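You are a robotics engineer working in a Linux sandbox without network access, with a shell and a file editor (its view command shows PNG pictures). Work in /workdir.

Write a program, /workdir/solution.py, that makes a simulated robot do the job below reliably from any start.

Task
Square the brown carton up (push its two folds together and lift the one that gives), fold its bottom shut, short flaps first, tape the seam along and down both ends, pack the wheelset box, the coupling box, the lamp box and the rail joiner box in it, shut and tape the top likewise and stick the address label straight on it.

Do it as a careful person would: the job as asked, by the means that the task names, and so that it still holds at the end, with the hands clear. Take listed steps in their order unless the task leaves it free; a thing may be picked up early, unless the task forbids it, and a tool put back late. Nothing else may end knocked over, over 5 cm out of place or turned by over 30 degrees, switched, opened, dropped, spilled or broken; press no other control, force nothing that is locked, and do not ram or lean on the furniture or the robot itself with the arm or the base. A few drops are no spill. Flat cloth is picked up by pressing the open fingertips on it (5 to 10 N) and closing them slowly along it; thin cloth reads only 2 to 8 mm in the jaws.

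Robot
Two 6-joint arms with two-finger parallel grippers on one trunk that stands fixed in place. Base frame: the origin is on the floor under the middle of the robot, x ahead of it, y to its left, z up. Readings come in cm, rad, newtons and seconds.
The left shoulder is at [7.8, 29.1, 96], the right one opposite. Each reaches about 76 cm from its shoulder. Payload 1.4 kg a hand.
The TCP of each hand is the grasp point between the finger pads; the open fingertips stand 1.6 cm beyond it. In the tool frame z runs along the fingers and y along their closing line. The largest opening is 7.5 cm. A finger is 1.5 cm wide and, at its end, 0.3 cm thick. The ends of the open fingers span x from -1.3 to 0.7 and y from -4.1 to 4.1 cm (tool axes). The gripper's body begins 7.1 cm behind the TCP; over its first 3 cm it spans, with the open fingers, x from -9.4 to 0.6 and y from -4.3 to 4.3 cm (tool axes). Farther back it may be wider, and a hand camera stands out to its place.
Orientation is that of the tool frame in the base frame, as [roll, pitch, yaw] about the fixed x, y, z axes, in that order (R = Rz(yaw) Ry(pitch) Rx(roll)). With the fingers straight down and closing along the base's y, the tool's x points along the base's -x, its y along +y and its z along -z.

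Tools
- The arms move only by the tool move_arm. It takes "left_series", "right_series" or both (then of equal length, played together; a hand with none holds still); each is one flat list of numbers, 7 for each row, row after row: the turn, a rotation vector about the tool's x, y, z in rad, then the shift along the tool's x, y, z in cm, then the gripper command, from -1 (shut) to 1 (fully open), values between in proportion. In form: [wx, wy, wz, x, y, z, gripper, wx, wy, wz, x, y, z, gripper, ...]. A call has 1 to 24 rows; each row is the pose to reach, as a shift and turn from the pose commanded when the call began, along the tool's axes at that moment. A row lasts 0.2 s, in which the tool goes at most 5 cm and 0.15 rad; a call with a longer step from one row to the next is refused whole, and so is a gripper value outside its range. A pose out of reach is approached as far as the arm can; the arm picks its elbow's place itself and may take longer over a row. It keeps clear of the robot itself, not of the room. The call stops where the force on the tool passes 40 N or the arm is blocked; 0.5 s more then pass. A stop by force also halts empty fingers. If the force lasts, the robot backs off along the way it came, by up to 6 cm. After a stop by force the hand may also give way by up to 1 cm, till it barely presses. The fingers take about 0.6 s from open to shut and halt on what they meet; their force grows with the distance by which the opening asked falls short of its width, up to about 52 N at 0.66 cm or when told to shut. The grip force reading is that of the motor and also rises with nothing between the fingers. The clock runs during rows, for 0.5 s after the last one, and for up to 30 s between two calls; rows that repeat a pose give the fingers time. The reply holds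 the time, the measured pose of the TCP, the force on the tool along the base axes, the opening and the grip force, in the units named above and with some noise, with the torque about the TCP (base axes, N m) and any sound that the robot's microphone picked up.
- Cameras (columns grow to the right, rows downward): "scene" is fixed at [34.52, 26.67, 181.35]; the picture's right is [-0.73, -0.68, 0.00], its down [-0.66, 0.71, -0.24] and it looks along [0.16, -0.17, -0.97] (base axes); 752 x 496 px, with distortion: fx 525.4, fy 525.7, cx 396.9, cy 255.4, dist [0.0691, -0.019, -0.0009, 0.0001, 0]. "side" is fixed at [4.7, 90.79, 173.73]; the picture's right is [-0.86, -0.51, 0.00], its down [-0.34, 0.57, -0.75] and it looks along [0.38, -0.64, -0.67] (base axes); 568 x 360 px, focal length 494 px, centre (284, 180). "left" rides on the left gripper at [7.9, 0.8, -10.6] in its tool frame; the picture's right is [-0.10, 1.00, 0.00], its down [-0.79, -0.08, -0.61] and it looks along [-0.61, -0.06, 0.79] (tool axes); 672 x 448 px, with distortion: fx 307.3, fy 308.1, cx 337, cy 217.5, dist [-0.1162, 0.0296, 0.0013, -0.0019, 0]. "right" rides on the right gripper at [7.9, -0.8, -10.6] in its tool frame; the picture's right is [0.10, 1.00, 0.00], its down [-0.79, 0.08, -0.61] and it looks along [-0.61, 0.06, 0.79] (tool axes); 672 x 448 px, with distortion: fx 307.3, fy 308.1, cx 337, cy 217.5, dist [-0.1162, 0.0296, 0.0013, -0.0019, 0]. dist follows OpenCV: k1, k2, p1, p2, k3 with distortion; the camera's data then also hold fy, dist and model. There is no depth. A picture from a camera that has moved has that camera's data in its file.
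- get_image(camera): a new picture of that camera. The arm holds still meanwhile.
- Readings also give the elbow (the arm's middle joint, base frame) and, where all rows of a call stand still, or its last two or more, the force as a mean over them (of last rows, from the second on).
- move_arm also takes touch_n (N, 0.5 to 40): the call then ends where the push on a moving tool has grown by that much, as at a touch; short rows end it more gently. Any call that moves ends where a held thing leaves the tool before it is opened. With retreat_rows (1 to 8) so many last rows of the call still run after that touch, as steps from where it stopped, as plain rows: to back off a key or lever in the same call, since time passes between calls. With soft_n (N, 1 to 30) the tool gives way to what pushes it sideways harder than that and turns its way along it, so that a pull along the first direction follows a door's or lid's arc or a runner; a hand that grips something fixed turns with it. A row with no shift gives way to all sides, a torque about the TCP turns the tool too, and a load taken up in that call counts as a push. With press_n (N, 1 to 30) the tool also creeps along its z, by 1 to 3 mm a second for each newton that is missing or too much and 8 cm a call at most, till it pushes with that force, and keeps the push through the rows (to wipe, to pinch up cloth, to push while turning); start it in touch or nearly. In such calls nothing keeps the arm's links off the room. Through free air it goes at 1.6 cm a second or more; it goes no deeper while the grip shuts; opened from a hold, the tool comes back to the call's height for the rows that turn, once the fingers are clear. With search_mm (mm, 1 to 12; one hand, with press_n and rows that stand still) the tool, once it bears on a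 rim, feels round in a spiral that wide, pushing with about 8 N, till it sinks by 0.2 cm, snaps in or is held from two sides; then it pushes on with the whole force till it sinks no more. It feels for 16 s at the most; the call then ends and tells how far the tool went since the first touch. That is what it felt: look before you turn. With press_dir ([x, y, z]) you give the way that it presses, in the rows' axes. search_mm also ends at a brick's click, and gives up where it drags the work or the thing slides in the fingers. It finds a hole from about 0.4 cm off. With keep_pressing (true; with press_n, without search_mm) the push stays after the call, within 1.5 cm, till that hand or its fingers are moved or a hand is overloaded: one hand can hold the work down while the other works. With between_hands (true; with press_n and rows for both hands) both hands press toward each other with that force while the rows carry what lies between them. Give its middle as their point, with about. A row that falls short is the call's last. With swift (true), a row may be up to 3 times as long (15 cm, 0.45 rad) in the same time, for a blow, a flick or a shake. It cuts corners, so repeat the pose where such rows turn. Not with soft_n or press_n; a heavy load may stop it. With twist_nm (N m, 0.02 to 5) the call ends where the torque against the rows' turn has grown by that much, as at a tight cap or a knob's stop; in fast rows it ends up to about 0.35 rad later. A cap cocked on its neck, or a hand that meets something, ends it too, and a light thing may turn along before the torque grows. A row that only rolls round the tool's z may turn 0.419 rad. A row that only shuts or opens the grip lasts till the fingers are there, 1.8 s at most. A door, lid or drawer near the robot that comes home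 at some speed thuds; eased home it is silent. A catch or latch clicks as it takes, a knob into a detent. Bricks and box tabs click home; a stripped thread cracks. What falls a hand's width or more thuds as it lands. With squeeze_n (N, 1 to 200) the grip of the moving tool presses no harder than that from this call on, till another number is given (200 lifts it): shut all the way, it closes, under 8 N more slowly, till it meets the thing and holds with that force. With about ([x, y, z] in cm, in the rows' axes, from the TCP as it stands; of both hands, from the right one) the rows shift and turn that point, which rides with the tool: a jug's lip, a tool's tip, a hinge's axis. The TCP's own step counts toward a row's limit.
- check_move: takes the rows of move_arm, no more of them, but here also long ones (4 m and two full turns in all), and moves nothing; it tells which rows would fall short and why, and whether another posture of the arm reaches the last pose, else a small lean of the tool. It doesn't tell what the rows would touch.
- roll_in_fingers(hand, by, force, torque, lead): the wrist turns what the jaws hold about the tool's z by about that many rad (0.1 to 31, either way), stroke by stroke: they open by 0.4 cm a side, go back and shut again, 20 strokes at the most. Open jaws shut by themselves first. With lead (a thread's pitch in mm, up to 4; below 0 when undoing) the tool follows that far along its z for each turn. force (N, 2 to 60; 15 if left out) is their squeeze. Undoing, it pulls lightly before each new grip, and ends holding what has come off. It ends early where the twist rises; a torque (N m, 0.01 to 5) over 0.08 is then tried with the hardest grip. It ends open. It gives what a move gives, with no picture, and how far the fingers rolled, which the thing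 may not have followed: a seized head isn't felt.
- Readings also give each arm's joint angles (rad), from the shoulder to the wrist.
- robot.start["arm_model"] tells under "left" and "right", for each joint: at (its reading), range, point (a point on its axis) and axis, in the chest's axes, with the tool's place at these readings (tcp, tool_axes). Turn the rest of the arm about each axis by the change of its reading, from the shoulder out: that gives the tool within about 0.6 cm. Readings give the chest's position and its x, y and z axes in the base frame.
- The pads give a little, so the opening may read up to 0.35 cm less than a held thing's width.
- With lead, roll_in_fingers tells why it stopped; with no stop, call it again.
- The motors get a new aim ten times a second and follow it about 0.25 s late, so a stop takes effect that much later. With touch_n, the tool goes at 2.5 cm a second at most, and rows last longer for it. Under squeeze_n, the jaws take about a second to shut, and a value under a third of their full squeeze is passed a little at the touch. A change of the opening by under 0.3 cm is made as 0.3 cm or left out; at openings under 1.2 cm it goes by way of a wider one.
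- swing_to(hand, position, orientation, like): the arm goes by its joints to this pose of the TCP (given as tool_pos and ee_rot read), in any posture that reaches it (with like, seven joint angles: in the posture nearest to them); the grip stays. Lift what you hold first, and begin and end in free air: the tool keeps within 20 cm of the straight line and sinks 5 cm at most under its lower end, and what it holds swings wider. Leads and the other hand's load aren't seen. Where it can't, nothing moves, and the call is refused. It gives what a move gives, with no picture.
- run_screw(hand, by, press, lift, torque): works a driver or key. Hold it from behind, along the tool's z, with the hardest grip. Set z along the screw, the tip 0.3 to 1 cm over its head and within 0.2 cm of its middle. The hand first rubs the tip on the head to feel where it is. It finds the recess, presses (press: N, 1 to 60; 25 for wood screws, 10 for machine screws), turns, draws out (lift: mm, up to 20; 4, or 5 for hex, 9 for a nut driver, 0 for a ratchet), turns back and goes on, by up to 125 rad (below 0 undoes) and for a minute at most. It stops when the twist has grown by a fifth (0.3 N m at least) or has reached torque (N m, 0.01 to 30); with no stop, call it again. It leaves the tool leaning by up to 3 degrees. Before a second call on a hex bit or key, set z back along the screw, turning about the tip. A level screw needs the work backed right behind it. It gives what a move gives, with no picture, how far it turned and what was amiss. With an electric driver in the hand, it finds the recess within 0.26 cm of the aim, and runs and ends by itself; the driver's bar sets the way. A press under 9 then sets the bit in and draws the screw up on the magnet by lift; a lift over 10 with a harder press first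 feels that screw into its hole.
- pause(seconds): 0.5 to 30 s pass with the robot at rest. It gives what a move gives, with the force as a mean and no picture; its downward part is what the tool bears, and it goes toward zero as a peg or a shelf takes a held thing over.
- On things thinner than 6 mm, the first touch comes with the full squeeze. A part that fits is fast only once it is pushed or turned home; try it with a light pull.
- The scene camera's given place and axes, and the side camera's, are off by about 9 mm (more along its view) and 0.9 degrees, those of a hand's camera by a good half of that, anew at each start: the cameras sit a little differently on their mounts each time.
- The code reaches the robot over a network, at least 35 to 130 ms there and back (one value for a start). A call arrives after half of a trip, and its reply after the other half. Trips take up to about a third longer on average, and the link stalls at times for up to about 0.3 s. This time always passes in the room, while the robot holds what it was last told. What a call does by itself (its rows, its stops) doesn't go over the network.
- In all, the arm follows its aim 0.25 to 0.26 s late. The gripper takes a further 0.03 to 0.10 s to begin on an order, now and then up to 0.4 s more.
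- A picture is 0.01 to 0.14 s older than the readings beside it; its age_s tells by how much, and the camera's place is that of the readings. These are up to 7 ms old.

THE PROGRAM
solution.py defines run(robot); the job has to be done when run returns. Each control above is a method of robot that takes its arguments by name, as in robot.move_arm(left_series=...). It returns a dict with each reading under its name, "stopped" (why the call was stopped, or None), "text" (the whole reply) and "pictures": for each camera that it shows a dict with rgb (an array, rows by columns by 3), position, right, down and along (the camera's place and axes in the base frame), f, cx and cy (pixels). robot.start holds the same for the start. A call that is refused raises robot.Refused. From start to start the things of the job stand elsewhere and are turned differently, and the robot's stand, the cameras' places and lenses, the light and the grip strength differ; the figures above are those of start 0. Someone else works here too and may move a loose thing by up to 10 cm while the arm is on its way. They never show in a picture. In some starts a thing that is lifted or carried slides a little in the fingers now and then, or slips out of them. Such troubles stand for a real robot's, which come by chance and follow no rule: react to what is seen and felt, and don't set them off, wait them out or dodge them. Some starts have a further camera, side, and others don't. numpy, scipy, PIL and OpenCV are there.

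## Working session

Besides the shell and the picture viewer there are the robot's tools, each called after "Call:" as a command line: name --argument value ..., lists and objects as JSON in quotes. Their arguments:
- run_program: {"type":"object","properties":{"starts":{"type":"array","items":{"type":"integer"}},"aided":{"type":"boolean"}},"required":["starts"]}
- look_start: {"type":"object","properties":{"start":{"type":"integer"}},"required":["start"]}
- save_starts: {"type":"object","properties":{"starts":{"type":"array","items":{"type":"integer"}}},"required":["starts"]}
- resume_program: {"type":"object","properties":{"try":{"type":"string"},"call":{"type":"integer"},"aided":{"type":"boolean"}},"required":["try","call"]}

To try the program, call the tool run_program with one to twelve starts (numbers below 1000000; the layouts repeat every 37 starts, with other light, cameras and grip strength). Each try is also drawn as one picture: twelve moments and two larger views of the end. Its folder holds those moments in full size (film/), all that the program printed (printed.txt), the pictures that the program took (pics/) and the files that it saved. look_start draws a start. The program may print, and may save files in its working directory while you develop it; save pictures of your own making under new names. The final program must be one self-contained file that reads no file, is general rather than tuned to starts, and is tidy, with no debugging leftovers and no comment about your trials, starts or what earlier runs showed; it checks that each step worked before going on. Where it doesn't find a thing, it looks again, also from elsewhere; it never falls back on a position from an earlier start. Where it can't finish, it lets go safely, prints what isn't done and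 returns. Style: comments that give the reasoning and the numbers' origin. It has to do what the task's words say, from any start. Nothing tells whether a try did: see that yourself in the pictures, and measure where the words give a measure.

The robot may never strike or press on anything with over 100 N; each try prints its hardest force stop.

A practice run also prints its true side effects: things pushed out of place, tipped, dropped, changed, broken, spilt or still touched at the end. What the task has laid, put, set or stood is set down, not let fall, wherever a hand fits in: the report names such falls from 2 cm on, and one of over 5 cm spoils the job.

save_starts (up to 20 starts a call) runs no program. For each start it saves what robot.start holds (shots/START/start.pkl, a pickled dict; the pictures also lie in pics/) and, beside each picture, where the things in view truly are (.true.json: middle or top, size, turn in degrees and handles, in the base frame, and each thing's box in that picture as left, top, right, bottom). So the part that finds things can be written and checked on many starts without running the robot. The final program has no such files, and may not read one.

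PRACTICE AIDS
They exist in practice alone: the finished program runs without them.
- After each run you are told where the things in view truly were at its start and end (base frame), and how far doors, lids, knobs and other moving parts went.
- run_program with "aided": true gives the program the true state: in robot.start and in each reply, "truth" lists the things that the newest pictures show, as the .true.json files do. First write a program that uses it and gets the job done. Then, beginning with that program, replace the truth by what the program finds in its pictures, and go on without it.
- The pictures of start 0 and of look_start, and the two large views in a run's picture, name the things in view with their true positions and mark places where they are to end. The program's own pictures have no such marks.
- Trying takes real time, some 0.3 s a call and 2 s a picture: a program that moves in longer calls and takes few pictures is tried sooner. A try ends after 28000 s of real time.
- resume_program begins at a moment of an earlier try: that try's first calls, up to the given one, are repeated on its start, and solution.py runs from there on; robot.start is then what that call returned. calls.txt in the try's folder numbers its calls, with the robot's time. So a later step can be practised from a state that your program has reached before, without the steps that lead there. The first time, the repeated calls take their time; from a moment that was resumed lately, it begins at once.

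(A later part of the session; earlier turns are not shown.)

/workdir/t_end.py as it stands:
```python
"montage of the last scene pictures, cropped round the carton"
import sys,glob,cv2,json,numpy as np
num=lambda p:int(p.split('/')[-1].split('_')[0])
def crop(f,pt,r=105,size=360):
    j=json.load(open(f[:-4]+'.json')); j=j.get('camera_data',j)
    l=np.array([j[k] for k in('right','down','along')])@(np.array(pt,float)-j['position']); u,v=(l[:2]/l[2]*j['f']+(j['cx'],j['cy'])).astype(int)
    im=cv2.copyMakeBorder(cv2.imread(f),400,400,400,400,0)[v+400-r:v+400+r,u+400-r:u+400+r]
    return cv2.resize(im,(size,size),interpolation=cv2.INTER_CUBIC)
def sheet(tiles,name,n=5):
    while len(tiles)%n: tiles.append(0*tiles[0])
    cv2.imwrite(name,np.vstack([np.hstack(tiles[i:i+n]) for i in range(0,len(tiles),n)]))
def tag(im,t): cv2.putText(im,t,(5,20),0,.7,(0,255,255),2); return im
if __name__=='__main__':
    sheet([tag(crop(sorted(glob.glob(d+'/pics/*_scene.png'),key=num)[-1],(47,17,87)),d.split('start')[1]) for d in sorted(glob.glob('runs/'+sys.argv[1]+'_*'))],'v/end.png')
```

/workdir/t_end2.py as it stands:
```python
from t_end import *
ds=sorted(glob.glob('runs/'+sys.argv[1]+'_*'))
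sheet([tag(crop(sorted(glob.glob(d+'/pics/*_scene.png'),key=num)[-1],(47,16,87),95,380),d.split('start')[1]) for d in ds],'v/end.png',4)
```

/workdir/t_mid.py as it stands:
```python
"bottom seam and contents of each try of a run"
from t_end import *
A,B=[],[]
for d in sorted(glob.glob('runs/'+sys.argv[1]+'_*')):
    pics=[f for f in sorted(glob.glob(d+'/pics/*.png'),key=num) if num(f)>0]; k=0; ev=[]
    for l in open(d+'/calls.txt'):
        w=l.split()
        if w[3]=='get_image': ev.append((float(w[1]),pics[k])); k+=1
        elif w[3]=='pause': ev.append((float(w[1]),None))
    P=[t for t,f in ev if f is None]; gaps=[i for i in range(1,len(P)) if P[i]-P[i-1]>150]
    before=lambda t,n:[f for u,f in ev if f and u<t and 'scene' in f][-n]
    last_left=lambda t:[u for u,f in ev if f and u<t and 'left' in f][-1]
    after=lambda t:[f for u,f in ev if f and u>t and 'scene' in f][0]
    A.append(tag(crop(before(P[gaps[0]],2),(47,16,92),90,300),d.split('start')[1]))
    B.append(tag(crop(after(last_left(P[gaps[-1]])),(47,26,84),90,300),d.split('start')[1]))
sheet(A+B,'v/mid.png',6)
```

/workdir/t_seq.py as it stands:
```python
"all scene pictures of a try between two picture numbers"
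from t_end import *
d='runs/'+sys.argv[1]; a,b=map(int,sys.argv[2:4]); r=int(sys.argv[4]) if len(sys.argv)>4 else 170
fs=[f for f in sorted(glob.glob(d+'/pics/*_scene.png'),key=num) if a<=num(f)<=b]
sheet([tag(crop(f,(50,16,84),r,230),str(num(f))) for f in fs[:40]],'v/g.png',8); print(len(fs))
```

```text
truly, at the start (base frame, cm): brown carton middle [48.7, 25.8, 80.2], turned -80.0 degrees; wheelset box middle [50.0, -7.7, 83.1], turned 0.0 degrees; brown carton inside top [44.8, 25.1, 87.6], turned -80.0 degrees; coupling box middle [49.9, -17.1, 82.6], turned 2.0 degrees; lamp box middle [60.3, -7.7, 82.8], turned -2.0 degrees; rail joiner box middle [60.0, -17.1, 82.7], turned -2.0 degrees; address label middle [72.0, -12.5, 88.9], turned -90.0 degrees; brown carton back bottom flap middle [43.0, 10.1, 81.1], turned to 0.0 degrees (shut 90.0, open 0.0); brown carton front bottom flap middle [40.5, 24.4, 80.2], turned to 0.0 degrees (shut 90.0, open 0.0); brown carton left bottom flap middle [40.4, 27.7, 80.8], turned to 0.0 degrees (shut 90.0, open 0.0); brown carton right bottom flap middle [43.9, 6.9, 80.4], turned to -0.0 degrees (shut 90.0, open 0.0); spares board middle [61.0, -12.5, 80.7], turned -90.0 degrees; brown carton back wall middle [51.1, 11.5, 81.1], turned to 178.0 degrees (shut 90.0, open 0.0); brown carton left wall middle [48.1, 29.0, 80.8], turned to 2.0 degrees (shut 90.0, open 0.0); brown carton right wall middle [51.7, 8.3, 80.4], turned to 2.0 degrees (shut 90.0, open 0.0); brown carton back top flap middle [59.2, 12.9, 81.1], turned to 0.0 degrees (shut 90.0, open 0.0)
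truly, at the end (base frame, cm): brown carton middle [54.7, 11.2, 84.7], turned -112.0 degrees; wheelset box middle [52.7, 16.8, 82.4], turned 70.0 degrees; brown carton inside top [47.8, 14.0, 80.8], turned -112.0 degrees; coupling box middle [48.8, 8.0, 81.9], turned -110.0 degrees; lamp box middle [47.5, 18.7, 82.1], turned 68.0 degrees; rail joiner box middle [43.9, 9.8, 82.0], turned -112.0 degrees; address label middle [45.7, 14.8, 89.5], turned -23.0 degrees; red tape gun middle [55.1, 48.5, 82.9], turned 1.0 degrees; brown carton left wall middle [51.8, 23.9, 84.7], turned to 89.9 degrees (shut 90.0, open 0.0); brown carton left top flap middle [50.4, 20.5, 88.9], turned to 89.9 degrees (shut 90.0, open 0.0); brown carton back wall middle [40.9, 16.8, 84.7], turned to 90.1 degrees (shut 90.0, open 0.0); brown carton back top flap middle [44.4, 15.4, 89.3], turned to 90.2 degrees (shut 90.0, open 0.0)
truly, parts that move: brown carton back bottom flap turns from 90 (shut) to 0 (open) degrees: 0 at the start, -0.5 to 90.3 on the way, 90 at the end; brown carton front bottom flap turns from 90 (shut) to 0 (open) degrees: 0 at the start, 0 to 90.3 on the way, 90 at the end; brown carton left bottom flap turns from 90 (shut) to 0 (open) degrees: 0 at the start, -1.2 to 136 on the way, 89.7 at the end; brown carton right bottom flap turns from 90 (shut) to 0 (open) degrees: -0 at the start, -0.8 to 136.1 on the way, 89.7 at the end; brown carton back wall turns from 90 (shut) to 0 (open) degrees: 178 at the start, 45 to 178 on the way, 90.1 at the end; brown carton left wall turns from 90 (shut) to 0 (open) degrees: 2 at the start, 2 to 135 on the way, 89.9 at the end; brown carton right wall turns from 90 (shut) to 0 (open) degrees: 2 at the start, 2 to 135 on the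 way, 89.9 at the end; brown carton back top flap turns from 90 (shut) to 0 (open) degrees: 0 at the start, 0 to 90.3 on the way, 90.2 at the end
The carton is packed, taped and labelled.

start 1108: the program ran to its end; ended at 1351 s after 618 calls; force stops 0; side effects: none; picture: runs/117_start1108/film.png
truly, at the start (base frame, cm): brown carton middle [43.0, 15.5, 80.2], turned -90.0 degrees; wheelset box middle [40.0, -17.7, 83.1], turned 0.0 degrees; brown carton inside top [39.0, 15.5, 87.6], turned -90.0 degrees; coupling box middle [39.9, -27.1, 82.6], turned 2.0 degrees; lamp box middle [50.3, -17.7, 82.8], turned -2.0 degrees; rail joiner box middle [50.0, -27.1, 82.7], turned -2.0 degrees; address label middle [62.0, -22.5, 88.9], turned -90.0 degrees; brown carton left bottom flap middle [35.1, 18.8, 80.8], turned to 0.0 degrees (shut 90.0, open 0.0); brown carton front bottom flap middle [34.7, 15.5, 80.2], turned to 0.0 degrees (shut 90.0, open 0.0); brown carton left wall middle [43.0, 18.8, 80.8], turned to 2.0 degrees (shut 90.0, open 0.0); red tape gun middle [46.0, 37.5, 82.9], turned 0.0 degrees; brown carton left top flap middle [50.9, 18.8, 80.8], turned to 0.0 degrees (shut 90.0, open 0.0); brown carton front top flap middle [51.3, 15.5, 80.2], turned to 0.0 degrees (shut 90.0, open 0.0); brown carton back bottom flap middle [34.7, 1.0, 81.1], turned to 0.0 degrees (shut 90.0, open 0.0); brown carton back wall middle [43.0, 1.0, 81.1], turned to 178.0 degrees (shut 90.0, open 0.0); brown carton right bottom flap middle [35.1, -2.3, 80.4], turned to -0.0 degrees (shut 90.0, open 0.0)
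truly, at the end (base frame, cm): brown carton middle [54.2, 11.8, 84.7], turned -111.0 degrees; wheelset box middle [52.1, 17.8, 82.4], turned 70.0 degrees; brown carton inside top [47.3, 14.5, 80.8], turned -111.0 degrees; coupling box middle [48.9, 8.9, 81.9], turned 71.0 degrees; lamp box middle [46.9, 19.7, 82.1], turned 69.0 degrees; rail joiner box middle [43.4, 10.4, 82.0], turned 69.0 degrees; address label middle [44.7, 15.2, 89.5], turned -21.0 degrees; red tape gun middle [45.6, 38.3, 82.9], turned 1.0 degrees; brown carton left wall middle [51.2, 24.4, 84.7], turned to 89.9 degrees (shut 90.0, open 0.0); brown carton left top flap middle [49.8, 21.0, 88.9], turned to 89.9 degrees (shut 90.0, open 0.0); brown carton back wall middle [40.4, 17.2, 84.7], turned to 90.1 degrees (shut 90.0, open 0.0); brown carton back top flap middle [43.8, 15.8, 89.3], turned to 90.2 degrees (shut 90.0, open 0.0); spares board middle [51.0, -22.5, 80.7], turned -90.0 degrees; brown carton left bottom flap middle [49.8, 21.0, 80.5], turned to 89.7 degrees (shut 90.0, open 0.0)
truly, parts that move: brown carton left bottom flap turns from 90 (shut) to 0 (open) degrees: 0 at the start, -0.1 to 136.6 on the way, 89.7 at the end; brown carton front bottom flap turns from 90 (shut) to 0 (open) degrees: 0 at the start, -2.2 to 90.3 on the way, 90 at the end; brown carton left wall turns from 90 (shut) to 0 (open) degrees: 2 at the start, 2 to 135 on the way, 89.9 at the end; brown carton left top flap turns from 90 (shut) to 0 (open) degrees: 0 at the start, 0 to 129.8 on the way, 89.9 at the end; brown carton front top flap turns from 90 (shut) to 0 (open) degrees: 0 at the start, 0 to 90.3 on the way, 90.2 at the end; brown carton back bottom flap turns from 90 (shut) to 0 (open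) degrees: 0 at the start, -0.3 to 90.3 on the way, 90 at the end; brown carton back wall turns from 90 (shut) to 0 (open) degrees: 178 at the start, 45 to 178 on the way, 90.1 at the end; brown carton right bottom flap turns from 90 (shut) to 0 (open) degrees: -0 at the start, -1.1 to 135.1 on the way, 89.7 at the end
The carton is packed, taped and labelled.

start 1082: the program ran to its end; ended at 1464 s after 658 calls; force stops 0; side effects: none; picture: runs/117_start1082/film.png
truly, at the start (base frame, cm): brown carton middle [48.6, 31.3, 80.2], turned -92.0 degrees; wheelset box middle [68.4, -24.8, 83.1], turned 168.0 degrees; brown carton inside top [44.6, 31.4, 87.6], turned -92.0 degrees; coupling box middle [70.5, -15.6, 82.6], turned 170.0 degrees; lamp box middle [58.4, -22.6, 82.8], turned 166.0 degrees; rail joiner box middle [60.6, -13.5, 82.7], turned 166.0 degrees; address label middle [47.9, -15.4, 88.9], turned 78.0 degrees; label feeder middle [45.4, -14.9, 85.1], turned 78.0 degrees; spares board middle [58.7, -17.8, 80.7], turned 78.0 degrees; brown carton back bottom flap middle [39.9, 17.0, 81.1], turned to 0.0 degrees (shut 90.0, open 0.0); brown carton front bottom flap middle [40.3, 31.5, 80.2], turned to 0.0 degrees (shut 90.0, open 0.0); brown carton left bottom flap middle [40.8, 34.8, 80.8], turned to 0.0 degrees (shut 90.0, open 0.0); brown carton back wall middle [48.2, 16.8, 81.1], turned to 178.0 degrees (shut 90.0, open 0.0); brown carton left wall middle [48.7, 34.5, 80.8], turned to 2.0 degrees (shut 90.0, open 0.0); brown carton back top flap middle [56.4, 16.6, 81.1], turned to 0.0 degrees (shut 90.0, open 0.0); brown carton front top flap middle [56.8, 31.0, 80.2], turned to 0.0 degrees (shut 90.0, open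 0.0)
truly, at the end (base frame, cm): brown carton middle [53.0, 20.0, 84.7], turned -85.0 degrees; wheelset box middle [48.8, 24.3, 82.4], turned -83.0 degrees; brown carton inside top [45.6, 19.3, 80.8], turned -85.0 degrees; coupling box middle [49.8, 15.0, 81.9], turned 96.0 degrees; lamp box middle [43.7, 23.7, 82.1], turned -84.0 degrees; rail joiner box middle [44.4, 13.7, 82.0], turned -84.0 degrees; address label middle [43.3, 19.4, 89.5], turned 5.0 degrees; red tape gun middle [51.5, 50.9, 82.9], turned -1.0 degrees; brown carton left wall middle [44.6, 29.9, 84.7], turned to 89.8 degrees (shut 90.0, open 0.0); brown carton left top flap middle [45.0, 26.2, 88.9], turned to 89.9 degrees (shut 90.0, open 0.0); brown carton left bottom flap middle [45.0, 26.2, 80.5], turned to 89.7 degrees (shut 90.0, open 0.0); brown carton back top flap middle [41.9, 18.9, 89.3], turned to 90.2 degrees (shut 90.0, open 0.0); brown carton back wall middle [38.2, 18.5, 84.7], turned to 90.2 degrees (shut 90.0, open 0.0); brown carton front top flap middle [49.3, 19.6, 89.3], turned to 90.2 degrees (shut 90.0, open 0.0); brown carton back bottom flap middle [41.9, 18.9, 80.2], turned to 90.0 degrees (shut 90.0, open 0.0)
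truly, parts that move: brown carton back bottom flap turns from 90 (shut) to 0 (open) degrees: 0 at the start, -0.2 to 90.3 on the way, 90 at the end; brown carton front bottom flap turns from 90 (shut) to 0 (open) degrees: 0 at the start, -2.5 to 90.3 on the way, 90 at the end; brown carton left bottom flap turns from 90 (shut) to 0 (open) degrees: 0 at the start, -0.1 to 136.3 on the way, 89.7 at the end; brown carton back wall turns from 90 (shut) to 0 (open) degrees: 178 at the start, 45 to 178 on the way, 90.2 at the end; brown carton left wall turns from 90 (shut) to 0 (open) degrees: 2 at the start, 2 to 135 on the way, 89.8 at the end; brown carton back top flap turns from 90 (shut) to 0 (open) degrees: 0 at the start, -2.7 to 90.3 on the way, 90.2 at the end; brown carton front top flap turns from 90 (shut) to 0 (open) degrees: 0 at the start, -0.2 to 90.3 on the way, 90.2 at the end; brown carton left top flap turns from 90 (shut) to 0 (open) degrees: 0 at the start, 0 to 129.8 on the way, 89.9 at the end
The carton is packed, taped and labelled.

start 1089: the program ran to its end; ended at 1457 s after 656 calls; force stops 0; side effects: none; picture: runs/117_start1089/film.png
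truly, at the start (base frame, cm): brown carton middle [48.7, 25.3, 80.2], turned -89.0 degrees; wheelset box middle [45.0, -7.7, 83.1], turned 0.0 degrees; brown carton inside top [44.7, 25.3, 87.6], turned -89.0 degrees; coupling box middle [44.9, -17.1, 82.6], turned 2.0 degrees; lamp box middle [55.3, -7.7, 82.8], turned -2.0 degrees; rail joiner box middle [55.0, -17.1, 82.7], turned -2.0 degrees; address label middle [67.0, -12.5, 88.9], turned -90.0 degrees; spares board middle [56.0, -12.5, 80.7], turned -90.0 degrees; brown carton back bottom flap middle [40.6, 10.7, 81.1], turned to 0.0 degrees (shut 90.0, open 0.0); brown carton front bottom flap middle [40.4, 25.2, 80.2], turned to 0.0 degrees (shut 90.0, open 0.0); brown carton left bottom flap middle [40.8, 28.5, 80.8], turned to 0.0 degrees (shut 90.0, open 0.0); brown carton back wall middle [48.8, 10.8, 81.1], turned to 178.0 degrees (shut 90.0, open 0.0); brown carton left wall middle [48.7, 28.6, 80.8], turned to 2.0 degrees (shut 90.0, open 0.0); label feeder middle [69.6, -12.5, 85.1], turned -90.0 degrees; brown carton back top flap middle [57.1, 10.9, 81.1], turned to 0.0 degrees (shut 90.0, open 0.0); brown carton right top flap middle [56.7, 7.6, 80.4], turned to -0.0 degrees (shut 90.0, open 0.0)
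truly, at the end (base frame, cm): brown carton middle [55.2, 13.2, 84.7], turned -112.0 degrees; wheelset box middle [53.3, 19.1, 82.4], turned 68.0 degrees; brown carton inside top [48.3, 16.1, 80.8], turned -112.0 degrees; coupling box middle [49.3, 10.2, 81.9], turned 69.0 degrees; lamp box middle [48.2, 21.2, 82.1], turned 67.0 degrees; rail joiner box middle [44.4, 11.9, 82.0], turned 68.0 degrees; address label middle [45.8, 17.5, 89.5], turned -23.0 degrees; red tape gun middle [52.3, 47.7, 82.9], turned 9.0 degrees; brown carton left wall middle [52.3, 25.9, 84.7], turned to 89.8 degrees (shut 90.0, open 0.0); brown carton left top flap middle [50.9, 22.5, 88.9], turned to 89.9 degrees (shut 90.0, open 0.0); brown carton back wall middle [41.4, 18.9, 84.7], turned to 90.2 degrees (shut 90.0, open 0.0); brown carton back top flap middle [44.8, 17.5, 89.3], turned to 90.2 degrees (shut 90.0, open 0.0); brown carton left bottom flap middle [50.9, 22.5, 80.5], turned to 89.7 degrees (shut 90.0, open 0.0)
truly, parts that move: brown carton back bottom flap turns from 90 (shut) to 0 (open) degrees: 0 at the start, -0.2 to 90.3 on the way, 90 at the end; brown carton front bottom flap turns from 90 (shut) to 0 (open) degrees: 0 at the start, -0.1 to 90.3 on the way, 90 at the end; brown carton left bottom flap turns from 90 (shut) to 0 (open) degrees: 0 at the start, -0.5 to 136.3 on the way, 89.7 at the end; brown carton back wall turns from 90 (shut) to 0 (open) degrees: 178 at the start, 45 to 178 on the way, 90.2 at the end; brown carton left wall turns from 90 (shut) to 0 (open) degrees: 2 at the start, 2 to 135 on the way, 89.8 at the end; brown carton back top flap turns from 90 (shut) to 0 (open) degrees: 0 at the start, 0 to 90.3 on the way, 90.2 at the end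; brown carton right top flap turns from 90 (shut) to 0 (open) degrees: -0 at the start, -0.4 to 137.1 on the way, 89.9 at the end; brown carton left top flap turns from 90 (shut) to 0 (open) degrees: 0 at the start, 0 to 129.9 on the way, 89.9 at the end
The carton is packed, taped and labelled.

start 1094: the program ran to its end; ended at 1455 s after 633 calls; force stops 0; side effects: none; picture: runs/117_start1094/film.png
truly, at the start (base frame, cm): brown carton middle [51.7, 28.0, 80.2], turned -98.0 degrees; wheelset box middle [51.5, -2.9, 83.1], turned -3.0 degrees; brown carton inside top [47.7, 28.5, 87.6], turned -98.0 degrees; coupling box middle [50.9, -12.2, 82.6], turned -1.0 degrees; lamp box middle [61.8, -3.4, 82.8], turned -5.0 degrees; rail joiner box middle [61.0, -12.8, 82.7], turned -5.0 degrees; address label middle [73.2, -8.8, 88.9], turned -93.0 degrees; brown carton back bottom flap middle [41.5, 14.7, 81.1], turned to 0.0 degrees (shut 90.0, open 0.0); brown carton front bottom flap middle [43.5, 29.1, 80.2], turned to 0.0 degrees (shut 90.0, open 0.0); brown carton left bottom flap middle [44.3, 32.3, 80.8], turned to 0.0 degrees (shut 90.0, open 0.0); brown carton back wall middle [49.7, 13.6, 81.1], turned to 178.0 degrees (shut 90.0, open 0.0); brown carton right wall middle [49.2, 10.4, 80.4], turned to 2.0 degrees (shut 90.0, open 0.0); brown carton left wall middle [52.1, 31.2, 80.8], turned to 2.0 degrees (shut 90.0, open 0.0); spares board middle [62.2, -8.2, 80.7], turned -93.0 degrees; brown carton back top flap middle [57.8, 12.5, 81.1], turned to 0.0 degrees (shut 90.0, open 0.0); brown carton front top flap middle [59.8, 26.8, 80.2], turned to 0.0 degrees (shut 90.0, open 0.0)
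truly, at the end (base frame, cm): brown carton middle [55.1, 16.2, 84.7], turned -109.0 degrees; wheelset box middle [52.8, 21.9, 82.7], turned 73.0 degrees; brown carton inside top [48.1, 18.6, 80.8], turned -109.0 degrees; coupling box middle [50.0, 12.5, 81.9], turned 70.0 degrees; lamp box middle [47.6, 23.5, 82.1], turned 73.0 degrees; rail joiner box middle [44.8, 13.8, 82.0], turned 72.0 degrees; address label middle [45.3, 19.2, 89.5], turned -19.0 degrees; red tape gun middle [57.6, 56.2, 82.9], turned 8.0 degrees; brown carton left wall middle [51.5, 28.7, 84.7], turned to 89.8 degrees (shut 90.0, open 0.0); brown carton left top flap middle [50.3, 25.2, 88.9], turned to 89.9 degrees (shut 90.0, open 0.0); brown carton back wall middle [41.0, 21.0, 84.7], turned to 90.2 degrees (shut 90.0, open 0.0); brown carton back top flap middle [44.5, 19.8, 89.3], turned to 90.2 degrees (shut 90.0, open 0.0); brown carton left bottom flap middle [50.3, 25.2, 80.5], turned to 89.7 degrees (shut 90.0, open 0.0); brown carton back bottom flap middle [44.5, 19.8, 80.2], turned to 90.0 degrees (shut 90.0, open 0.0)
truly, parts that move: brown carton back bottom flap turns from 90 (shut) to 0 (open) degrees: 0 at the start, -0.6 to 90.3 on the way, 90 at the end; brown carton front bottom flap turns from 90 (shut) to 0 (open) degrees: 0 at the start, 0 to 90.3 on the way, 90 at the end; brown carton left bottom flap turns from 90 (shut) to 0 (open) degrees: 0 at the start, -0.7 to 136.5 on the way, 89.7 at the end; brown carton back wall turns from 90 (shut) to 0 (open) degrees: 178 at the start, 45 to 178 on the way, 90.2 at the end; brown carton right wall turns from 90 (shut) to 0 (open) degrees: 2 at the start, 2 to 135 on the way, 89.8 at the end; brown carton left wall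 turns from 90 (shut) to 0 (open) degrees: 2 at the start, 2 to 135 on the way, 89.8 at the end; brown carton back top flap turns from 90 (shut) to 0 (open) degrees: 0 at the start, 0 to 90.3 on the way, 90.2 at the end; brown carton front top flap turns from 90 (shut) to 0 (open) degrees: 0 at the start, -0.7 to 90.3 on the way, 90.2 at the end
The carton is packed, taped and labelled.

start 1096: the program ran to its end; ended at 1354 s after 609 calls; force stops 0; side effects: none; picture: runs/117_start1096/film.png
truly, at the start (base frame, cm): brown carton middle [48.0, 27.5, 80.2], turned -85.0 degrees; wheelset box middle [45.0, -7.7, 83.1], turned 0.0 degrees; brown carton inside top [44.1, 27.1, 87.6], turned -85.0 degrees; coupling box middle [44.9, -17.1, 82.6], turned 2.0 degrees; lamp box middle [55.3, -7.7, 82.8], turned -2.0 degrees; rail joiner box middle [55.0, -17.1, 82.7], turned -2.0 degrees; address label middle [67.0, -12.5, 88.9], turned -90.0 degrees; spares board middle [56.0, -12.5, 80.7], turned -90.0 degrees; brown carton back bottom flap middle [41.2, 12.3, 81.1], turned to 0.0 degrees (shut 90.0, open 0.0); brown carton right bottom flap middle [41.9, 9.1, 80.4], turned to -0.0 degrees (shut 90.0, open 0.0); brown carton front bottom flap middle [39.8, 26.7, 80.2], turned to 0.0 degrees (shut 90.0, open 0.0); brown carton left bottom flap middle [39.9, 30.0, 80.8], turned to 0.0 degrees (shut 90.0, open 0.0); brown carton back wall middle [49.4, 13.1, 81.1], turned to 178.0 degrees (shut 90.0, open 0.0); brown carton right wall middle [49.7, 9.8, 80.4], turned to 2.0 degrees (shut 90.0, open 0.0); brown carton left wall middle [47.7, 30.7, 80.8], turned to 2.0 degrees (shut 90.0, open 0.0); label feeder middle [69.6, -12.5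, 85.1], turned -90.0 degrees
truly, at the end (base frame, cm): brown carton middle [52.0, 11.6, 84.7], turned -112.0 degrees; wheelset box middle [49.9, 17.2, 82.4], turned 69.0 degrees; brown carton inside top [45.1, 14.3, 80.8], turned -112.0 degrees; coupling box middle [46.3, 8.1, 81.9], turned 69.0 degrees; lamp box middle [44.8, 19.3, 82.1], turned 69.0 degrees; rail joiner box middle [41.3, 9.9, 82.0], turned 70.0 degrees; address label middle [42.5, 15.3, 89.5], turned -22.0 degrees; red tape gun middle [51.8, 51.5, 82.9], turned 8.0 degrees; brown carton left wall middle [49.0, 24.2, 84.7], turned to 89.6 degrees (shut 90.0, open 0.0); brown carton left top flap middle [47.6, 20.8, 88.9], turned to 89.9 degrees (shut 90.0, open 0.0); brown carton back wall middle [38.1, 17.0, 84.7], turned to 90.4 degrees (shut 90.0, open 0.0); brown carton back top flap middle [41.6, 15.6, 89.3], turned to 90.2 degrees (shut 90.0, open 0.0); brown carton left bottom flap middle [47.6, 20.8, 80.5], turned to 89.7 degrees (shut 90.0, open 0.0)
truly, parts that move: brown carton back bottom flap turns from 90 (shut) to 0 (open) degrees: 0 at the start, -0.5 to 90.3 on the way, 90 at the end; brown carton right bottom flap turns from 90 (shut) to 0 (open) degrees: -0 at the start, -0.7 to 135.9 on the way, 89.7 at the end; brown carton front bottom flap turns from 90 (shut) to 0 (open) degrees: 0 at the start, -0.2 to 90.3 on the way, 90 at the end; brown carton left bottom flap turns from 90 (shut) to 0 (open) degrees: 0 at the start, -0.2 to 136.7 on the way, 89.7 at the end; brown carton back wall turns from 90 (shut) to 0 (open) degrees: 178 at the start, 45 to 178 on the way, 90.4 at the end; brown carton right wall turns from 90 (shut) to 0 (open) degrees: 2 at the start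, 2 to 135 on the way, 89.6 at the end; brown carton left wall turns from 90 (shut) to 0 (open) degrees: 2 at the start, 2 to 135 on the way, 89.6 at the end; brown carton left top flap turns from 90 (shut) to 0 (open) degrees: 0 at the start, 0 to 129.8 on the way, 89.9 at the end
The carton is packed, taped and labelled.

start 1088: the program ran to its end; ended at 1383 s after 615 calls; force stops 0; side effects: none; picture: runs/117_start1088/film.png
truly, at the start (base frame, cm): brown carton middle [49.4, 18.4, 80.2], turned -82.0 degrees; wheelset box middle [45.0, -12.7, 83.1], turned 0.0 degrees; brown carton inside top [45.5, 17.8, 87.6], turned -82.0 degrees; coupling box middle [44.9, -22.1, 82.6], turned 2.0 degrees; lamp box middle [55.3, -12.7, 82.8], turned -2.0 degrees; rail joiner box middle [55.0, -22.1, 82.7], turned -2.0 degrees; address label middle [67.0, -17.5, 88.9], turned -90.0 degrees; spares board middle [56.0, -17.5, 80.7], turned -90.0 degrees; brown carton front bottom flap middle [41.2, 17.2, 80.2], turned to 0.0 degrees (shut 90.0, open 0.0); brown carton left bottom flap middle [41.1, 20.4, 80.8], turned to 0.0 degrees (shut 90.0, open 0.0); brown carton back bottom flap middle [43.3, 2.8, 81.1], turned to 0.0 degrees (shut 90.0, open 0.0); label feeder middle [69.6, -17.5, 85.1], turned -90.0 degrees; brown carton right wall middle [52.0, 0.8, 80.4], turned to 2.0 degrees (shut 90.0, open 0.0); brown carton left wall middle [48.9, 21.6, 80.8], turned to 2.0 degrees (shut 90.0, open 0.0); brown carton back wall middle [51.5, 4.0, 81.1], turned to 178.0 degrees (shut 90.0, open 0.0); brown carton right top flap middle [59.7, 1.9, 80.4], turned to -0.0 degrees (shut 90.0, open 0.0)
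truly, at the end (base frame, cm): brown carton middle [52.4, 11.2, 84.7], turned -113.0 degrees; wheelset box middle [50.4, 17.1, 82.4], turned 68.0 degrees; brown carton inside top [45.6, 14.0, 80.8], turned -113.0 degrees; lamp box middle [45.3, 19.2, 82.1], turned 67.0 degrees; rail joiner box middle [41.5, 9.9, 82.0], turned 67.0 degrees; address label middle [43.2, 15.1, 89.5], turned -24.0 degrees; red tape gun middle [51.0, 45.7, 82.9], turned 4.0 degrees; brown carton left wall middle [49.6, 23.9, 84.7], turned to 89.9 degrees (shut 90.0, open 0.0); brown carton left top flap middle [48.2, 20.5, 88.9], turned to 89.9 degrees (shut 90.0, open 0.0); brown carton back wall middle [38.7, 16.9, 84.7], turned to 90.1 degrees (shut 90.0, open 0.0); brown carton back top flap middle [42.1, 15.5, 89.3], turned to 90.2 degrees (shut 90.0, open 0.0); brown carton left bottom flap middle [48.2, 20.5, 80.5], turned to 89.7 degrees (shut 90.0, open 0.0)
truly, parts that move: brown carton front bottom flap turns from 90 (shut) to 0 (open) degrees: 0 at the start, -0.2 to 90.3 on the way, 90 at the end; brown carton left bottom flap turns from 90 (shut) to 0 (open) degrees: 0 at the start, 0 to 136.8 on the way, 89.7 at the end; brown carton back bottom flap turns from 90 (shut) to 0 (open) degrees: 0 at the start, -0.7 to 90.3 on the way, 90 at the end; brown carton right wall turns from 90 (shut) to 0 (open) degrees: 2 at the start, 2 to 90.5 on the way, 89.9 at the end; brown carton left wall turns from 90 (shut) to 0 (open) degrees: 2 at the start, 2 to 135 on the way, 89.9 at the end; brown carton back wall turns from 90 (shut) to 0 (open) degrees: 178 at the start, 45 to 178 on the way, 90.1 at the end; brown carton right top flap turns from 90 (shut) to 0 (open) degrees: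 -0 at the start, -0.6 to 135.8 on the way, 89.9 at the end; brown carton back top flap turns from 90 (shut) to 0 (open) degrees: 0 at the start, 0 to 90.3 on the way, 90.2 at the end
The carton is packed, taped and labelled.

start 1085: the program ran to its end; ended at 1431 s after 660 calls; force stops 0; side effects: none; picture: runs/117_start1085/film.png
truly, at the start (base frame, cm): brown carton middle [49.0, 14.6, 80.2], turned -84.0 degrees; wheelset box middle [50.0, -17.7, 83.1], turned 0.0 degrees; brown carton inside top [45.1, 14.2, 87.6], turned -84.0 degrees; coupling box middle [49.9, -27.1, 82.6], turned 2.0 degrees; lamp box middle [60.3, -17.7, 82.8], turned -2.0 degrees; rail joiner box middle [60.0, -27.1, 82.7], turned -2.0 degrees; address label middle [72.0, -22.5, 88.9], turned -90.0 degrees; brown carton left bottom flap middle [40.9, 17.0, 80.8], turned to 0.0 degrees (shut 90.0, open 0.0); brown carton front bottom flap middle [40.8, 13.7, 80.2], turned to 0.0 degrees (shut 90.0, open 0.0); brown carton left wall middle [48.7, 17.8, 80.8], turned to 2.0 degrees (shut 90.0, open 0.0); red tape gun middle [55.5, 38.4, 82.9], turned 2.0 degrees; brown carton left top flap middle [56.5, 18.7, 80.8], turned to 0.0 degrees (shut 90.0, open 0.0); brown carton front top flap middle [57.2, 15.5, 80.2], turned to 0.0 degrees (shut 90.0, open 0.0); brown carton back bottom flap middle [42.3, -0.7, 81.1], turned to 0.0 degrees (shut 90.0, open 0.0); brown carton back wall middle [50.6, 0.2, 81.1], turned to 178.0 degrees (shut 90.0, open 0.0); brown carton right bottom flap middle [43.1, -3.9, 80.4], turned to -0.0 degrees (shut 90.0, open 0.0)
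truly, at the end (base frame, cm): brown carton middle [55.0, 10.9, 84.7], turned -113.0 degrees; wheelset box middle [53.4, 16.9, 82.4], turned 68.0 degrees; brown carton inside top [48.2, 13.8, 80.8], turned -113.0 degrees; coupling box middle [49.3, 7.8, 81.9], turned 68.0 degrees; lamp box middle [47.8, 18.8, 82.1], turned 68.0 degrees; rail joiner box middle [44.2, 9.8, 82.0], turned 68.0 degrees; address label middle [45.5, 15.0, 89.5], turned -23.0 degrees; red tape gun middle [55.6, 38.7, 82.9], turned 3.0 degrees; ballast bowl middle [3.0, 82.0, 83.4], turned -90.0 degrees; brown carton left wall middle [52.3, 23.6, 84.7], turned to 89.7 degrees (shut 90.0, open 0.0); brown carton left top flap middle [50.9, 20.2, 88.9], turned to 89.9 degrees (shut 90.0, open 0.0); brown carton back wall middle [41.3, 16.6, 84.7], turned to 90.3 degrees (shut 90.0, open 0.0); brown carton back top flap middle [44.7, 15.2, 89.3], turned to 90.1 degrees (shut 90.0, open 0.0)
truly, parts that move: brown carton left bottom flap turns from 90 (shut) to 0 (open) degrees: 0 at the start, -0.3 to 136.7 on the way, 89.7 at the end; brown carton front bottom flap turns from 90 (shut) to 0 (open) degrees: 0 at the start, -1.1 to 90.3 on the way, 90 at the end; brown carton left wall turns from 90 (shut) to 0 (open) degrees: 2 at the start, 2 to 135 on the way, 89.7 at the end; brown carton left top flap turns from 90 (shut) to 0 (open) degrees: 0 at the start, 0 to 129.8 on the way, 89.9 at the end; brown carton front top flap turns from 90 (shut) to 0 (open) degrees: 0 at the start, -1.4 to 90.3 on the way, 90.2 at the end; brown carton back bottom flap turns from 90 (shut) to 0 (open) degrees: 0 at the start, -0.4 to 90.3 on the way, 90 at the end; brown carton back wall turns from 90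 (shut) to 0 (open) degrees: 178 at the start, 45 to 178 on the way, 90.3 at the end; brown carton right bottom flap turns from 90 (shut) to 0 (open) degrees: -0 at the start, -0.7 to 136 on the way, 89.7 at the end
Once more, since a move was stopped: stopped in row 17 (right hand): the held thing left the tool.
Once more, since a move was stopped: stopped in row 17 (right hand): the held thing left the tool.
The carton is packed, taped and labelled.

start 1095: the program ran to its end; ended at 1421 s after 651 calls; force stops 0; side effects: none; picture: runs/117_start1095/film.png
truly, at the start (base frame, cm): wheelset box middle [47.7, -13.0, 83.1], turned -1.0 degrees; brown carton inside top [44.4, 22.9, 87.6], turned -108.0 degrees; coupling box middle [47.5, -22.3, 82.6], turned 1.0 degrees; lamp box middle [58.0, -13.1, 82.8], turned -3.0 degrees; rail joiner box middle [57.6, -22.5, 82.7], turned -3.0 degrees; address label middle [69.6, -18.0, 88.9], turned -91.0 degrees; brown carton back bottom flap middle [35.8, 10.5, 81.1], turned to 0.0 degrees (shut 90.0, open 0.0); brown carton right bottom flap middle [35.1, 7.3, 80.4], turned to -0.0 degrees (shut 90.0, open 0.0); brown carton front bottom flap middle [40.3, 24.3, 80.2], turned to 0.0 degrees (shut 90.0, open 0.0); brown carton left bottom flap middle [41.7, 27.2, 80.8], turned to 0.0 degrees (shut 90.0, open 0.0); brown carton back wall middle [43.6, 7.9, 81.1], turned to 178.0 degrees (shut 90.0, open 0.0); brown carton right wall middle [42.6, 4.8, 80.4], turned to 2.0 degrees (shut 90.0, open 0.0); brown carton left wall middle [49.2, 24.8, 80.8], turned to 2.0 degrees (shut 90.0, open 0.0); brown carton back top flap middle [51.4, 5.3, 81.1], turned to 0.0 degrees (shut 90.0, open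 0.0); brown carton right top flap middle [50.0, 2.4, 80.4], turned to -0.0 degrees (shut 90.0, open 0.0); brown carton front top flap middle [56.0, 19.1, 80.2], turned to 0.0 degrees (shut 90.0, open 0.0)
truly, at the end (base frame, cm): brown carton middle [54.9, 13.1, 84.7], turned -113.0 degrees; wheelset box middle [52.8, 18.9, 82.4], turned 68.0 degrees; brown carton inside top [48.1, 15.9, 80.8], turned -113.0 degrees; coupling box middle [49.0, 10.0, 81.9], turned 70.0 degrees; lamp box middle [47.8, 21.1, 82.1], turned 68.0 degrees; rail joiner box middle [43.9, 11.5, 82.0], turned 68.0 degrees; address label middle [45.8, 16.6, 89.5], turned -23.0 degrees; red tape gun middle [51.5, 46.6, 82.9], turned -2.0 degrees; brown carton left wall middle [52.2, 25.8, 84.7], turned to 89.8 degrees (shut 90.0, open 0.0); brown carton left top flap middle [50.7, 22.4, 88.9], turned to 89.9 degrees (shut 90.0, open 0.0); brown carton back wall middle [41.2, 18.8, 84.7], turned to 90.2 degrees (shut 90.0, open 0.0); brown carton back top flap middle [44.6, 17.4, 89.3], turned to 90.3 degrees (shut 90.0, open 0.0); brown carton left bottom flap middle [50.7, 22.4, 80.5], turned to 89.7 degrees (shut 90.0, open 0.0)
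truly, parts that move: brown carton back bottom flap turns from 90 (shut) to 0 (open) degrees: 0 at the start, -0.5 to 90.3 on the way, 90 at the end; brown carton right bottom flap turns from 90 (shut) to 0 (open) degrees: -0 at the start, -2.3 to 136.1 on the way, 89.7 at the end; brown carton front bottom flap turns from 90 (shut) to 0 (open) degrees: 0 at the start, -1.9 to 90.3 on the way, 90 at the end; brown carton left bottom flap turns from 90 (shut) to 0 (open) degrees: 0 at the start, -0.1 to 136.4 on the way, 89.7 at the end; brown carton back wall turns from 90 (shut) to 0 (open) degrees: 178 at the start, 45 to 178 on the way, 90.2 at the end; brown carton right wall turns from 90 (shut) to 0 (open) degrees: 2 at the start, 2 to 135 on the way, 89.8 at the end; brown carton left wall turns from 90 (shut) to 0 (open) degrees: 2 at the start, 2 to 135 on the way, 89.8 at the end; brown carton back top flap turns from 90 (shut) to 0 (open) degrees: 0 at the start, 0 to 90.3 on the way, 90.3 at the end
The carton is packed, taped and labelled.
```

```bash
cd /workdir; python3 t_end2.py 117; python3 t_mid.py 117; cmp solution.py runs/117_start1095/solution.py && echo same_as_run; grep -c . runs/117_*/printed.txt; python3 t_seq.py 117_start1094 300 480 190
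```

```text
same_as_run
runs/117_start1073/printed.txt:1
runs/117_start1076/printed.txt:1
runs/117_start1082/printed.txt:1
runs/117_start1085/printed.txt:3
runs/117_start1088/printed.txt:1
runs/117_start1089/printed.txt:1
runs/117_start1092/printed.txt:1
runs/117_start1094/printed.txt:1
runs/117_start1095/printed.txt:1
runs/117_start1096/printed.txt:1
runs/117_start1101/printed.txt:1
runs/117_start1108/printed.txt:1
18
```

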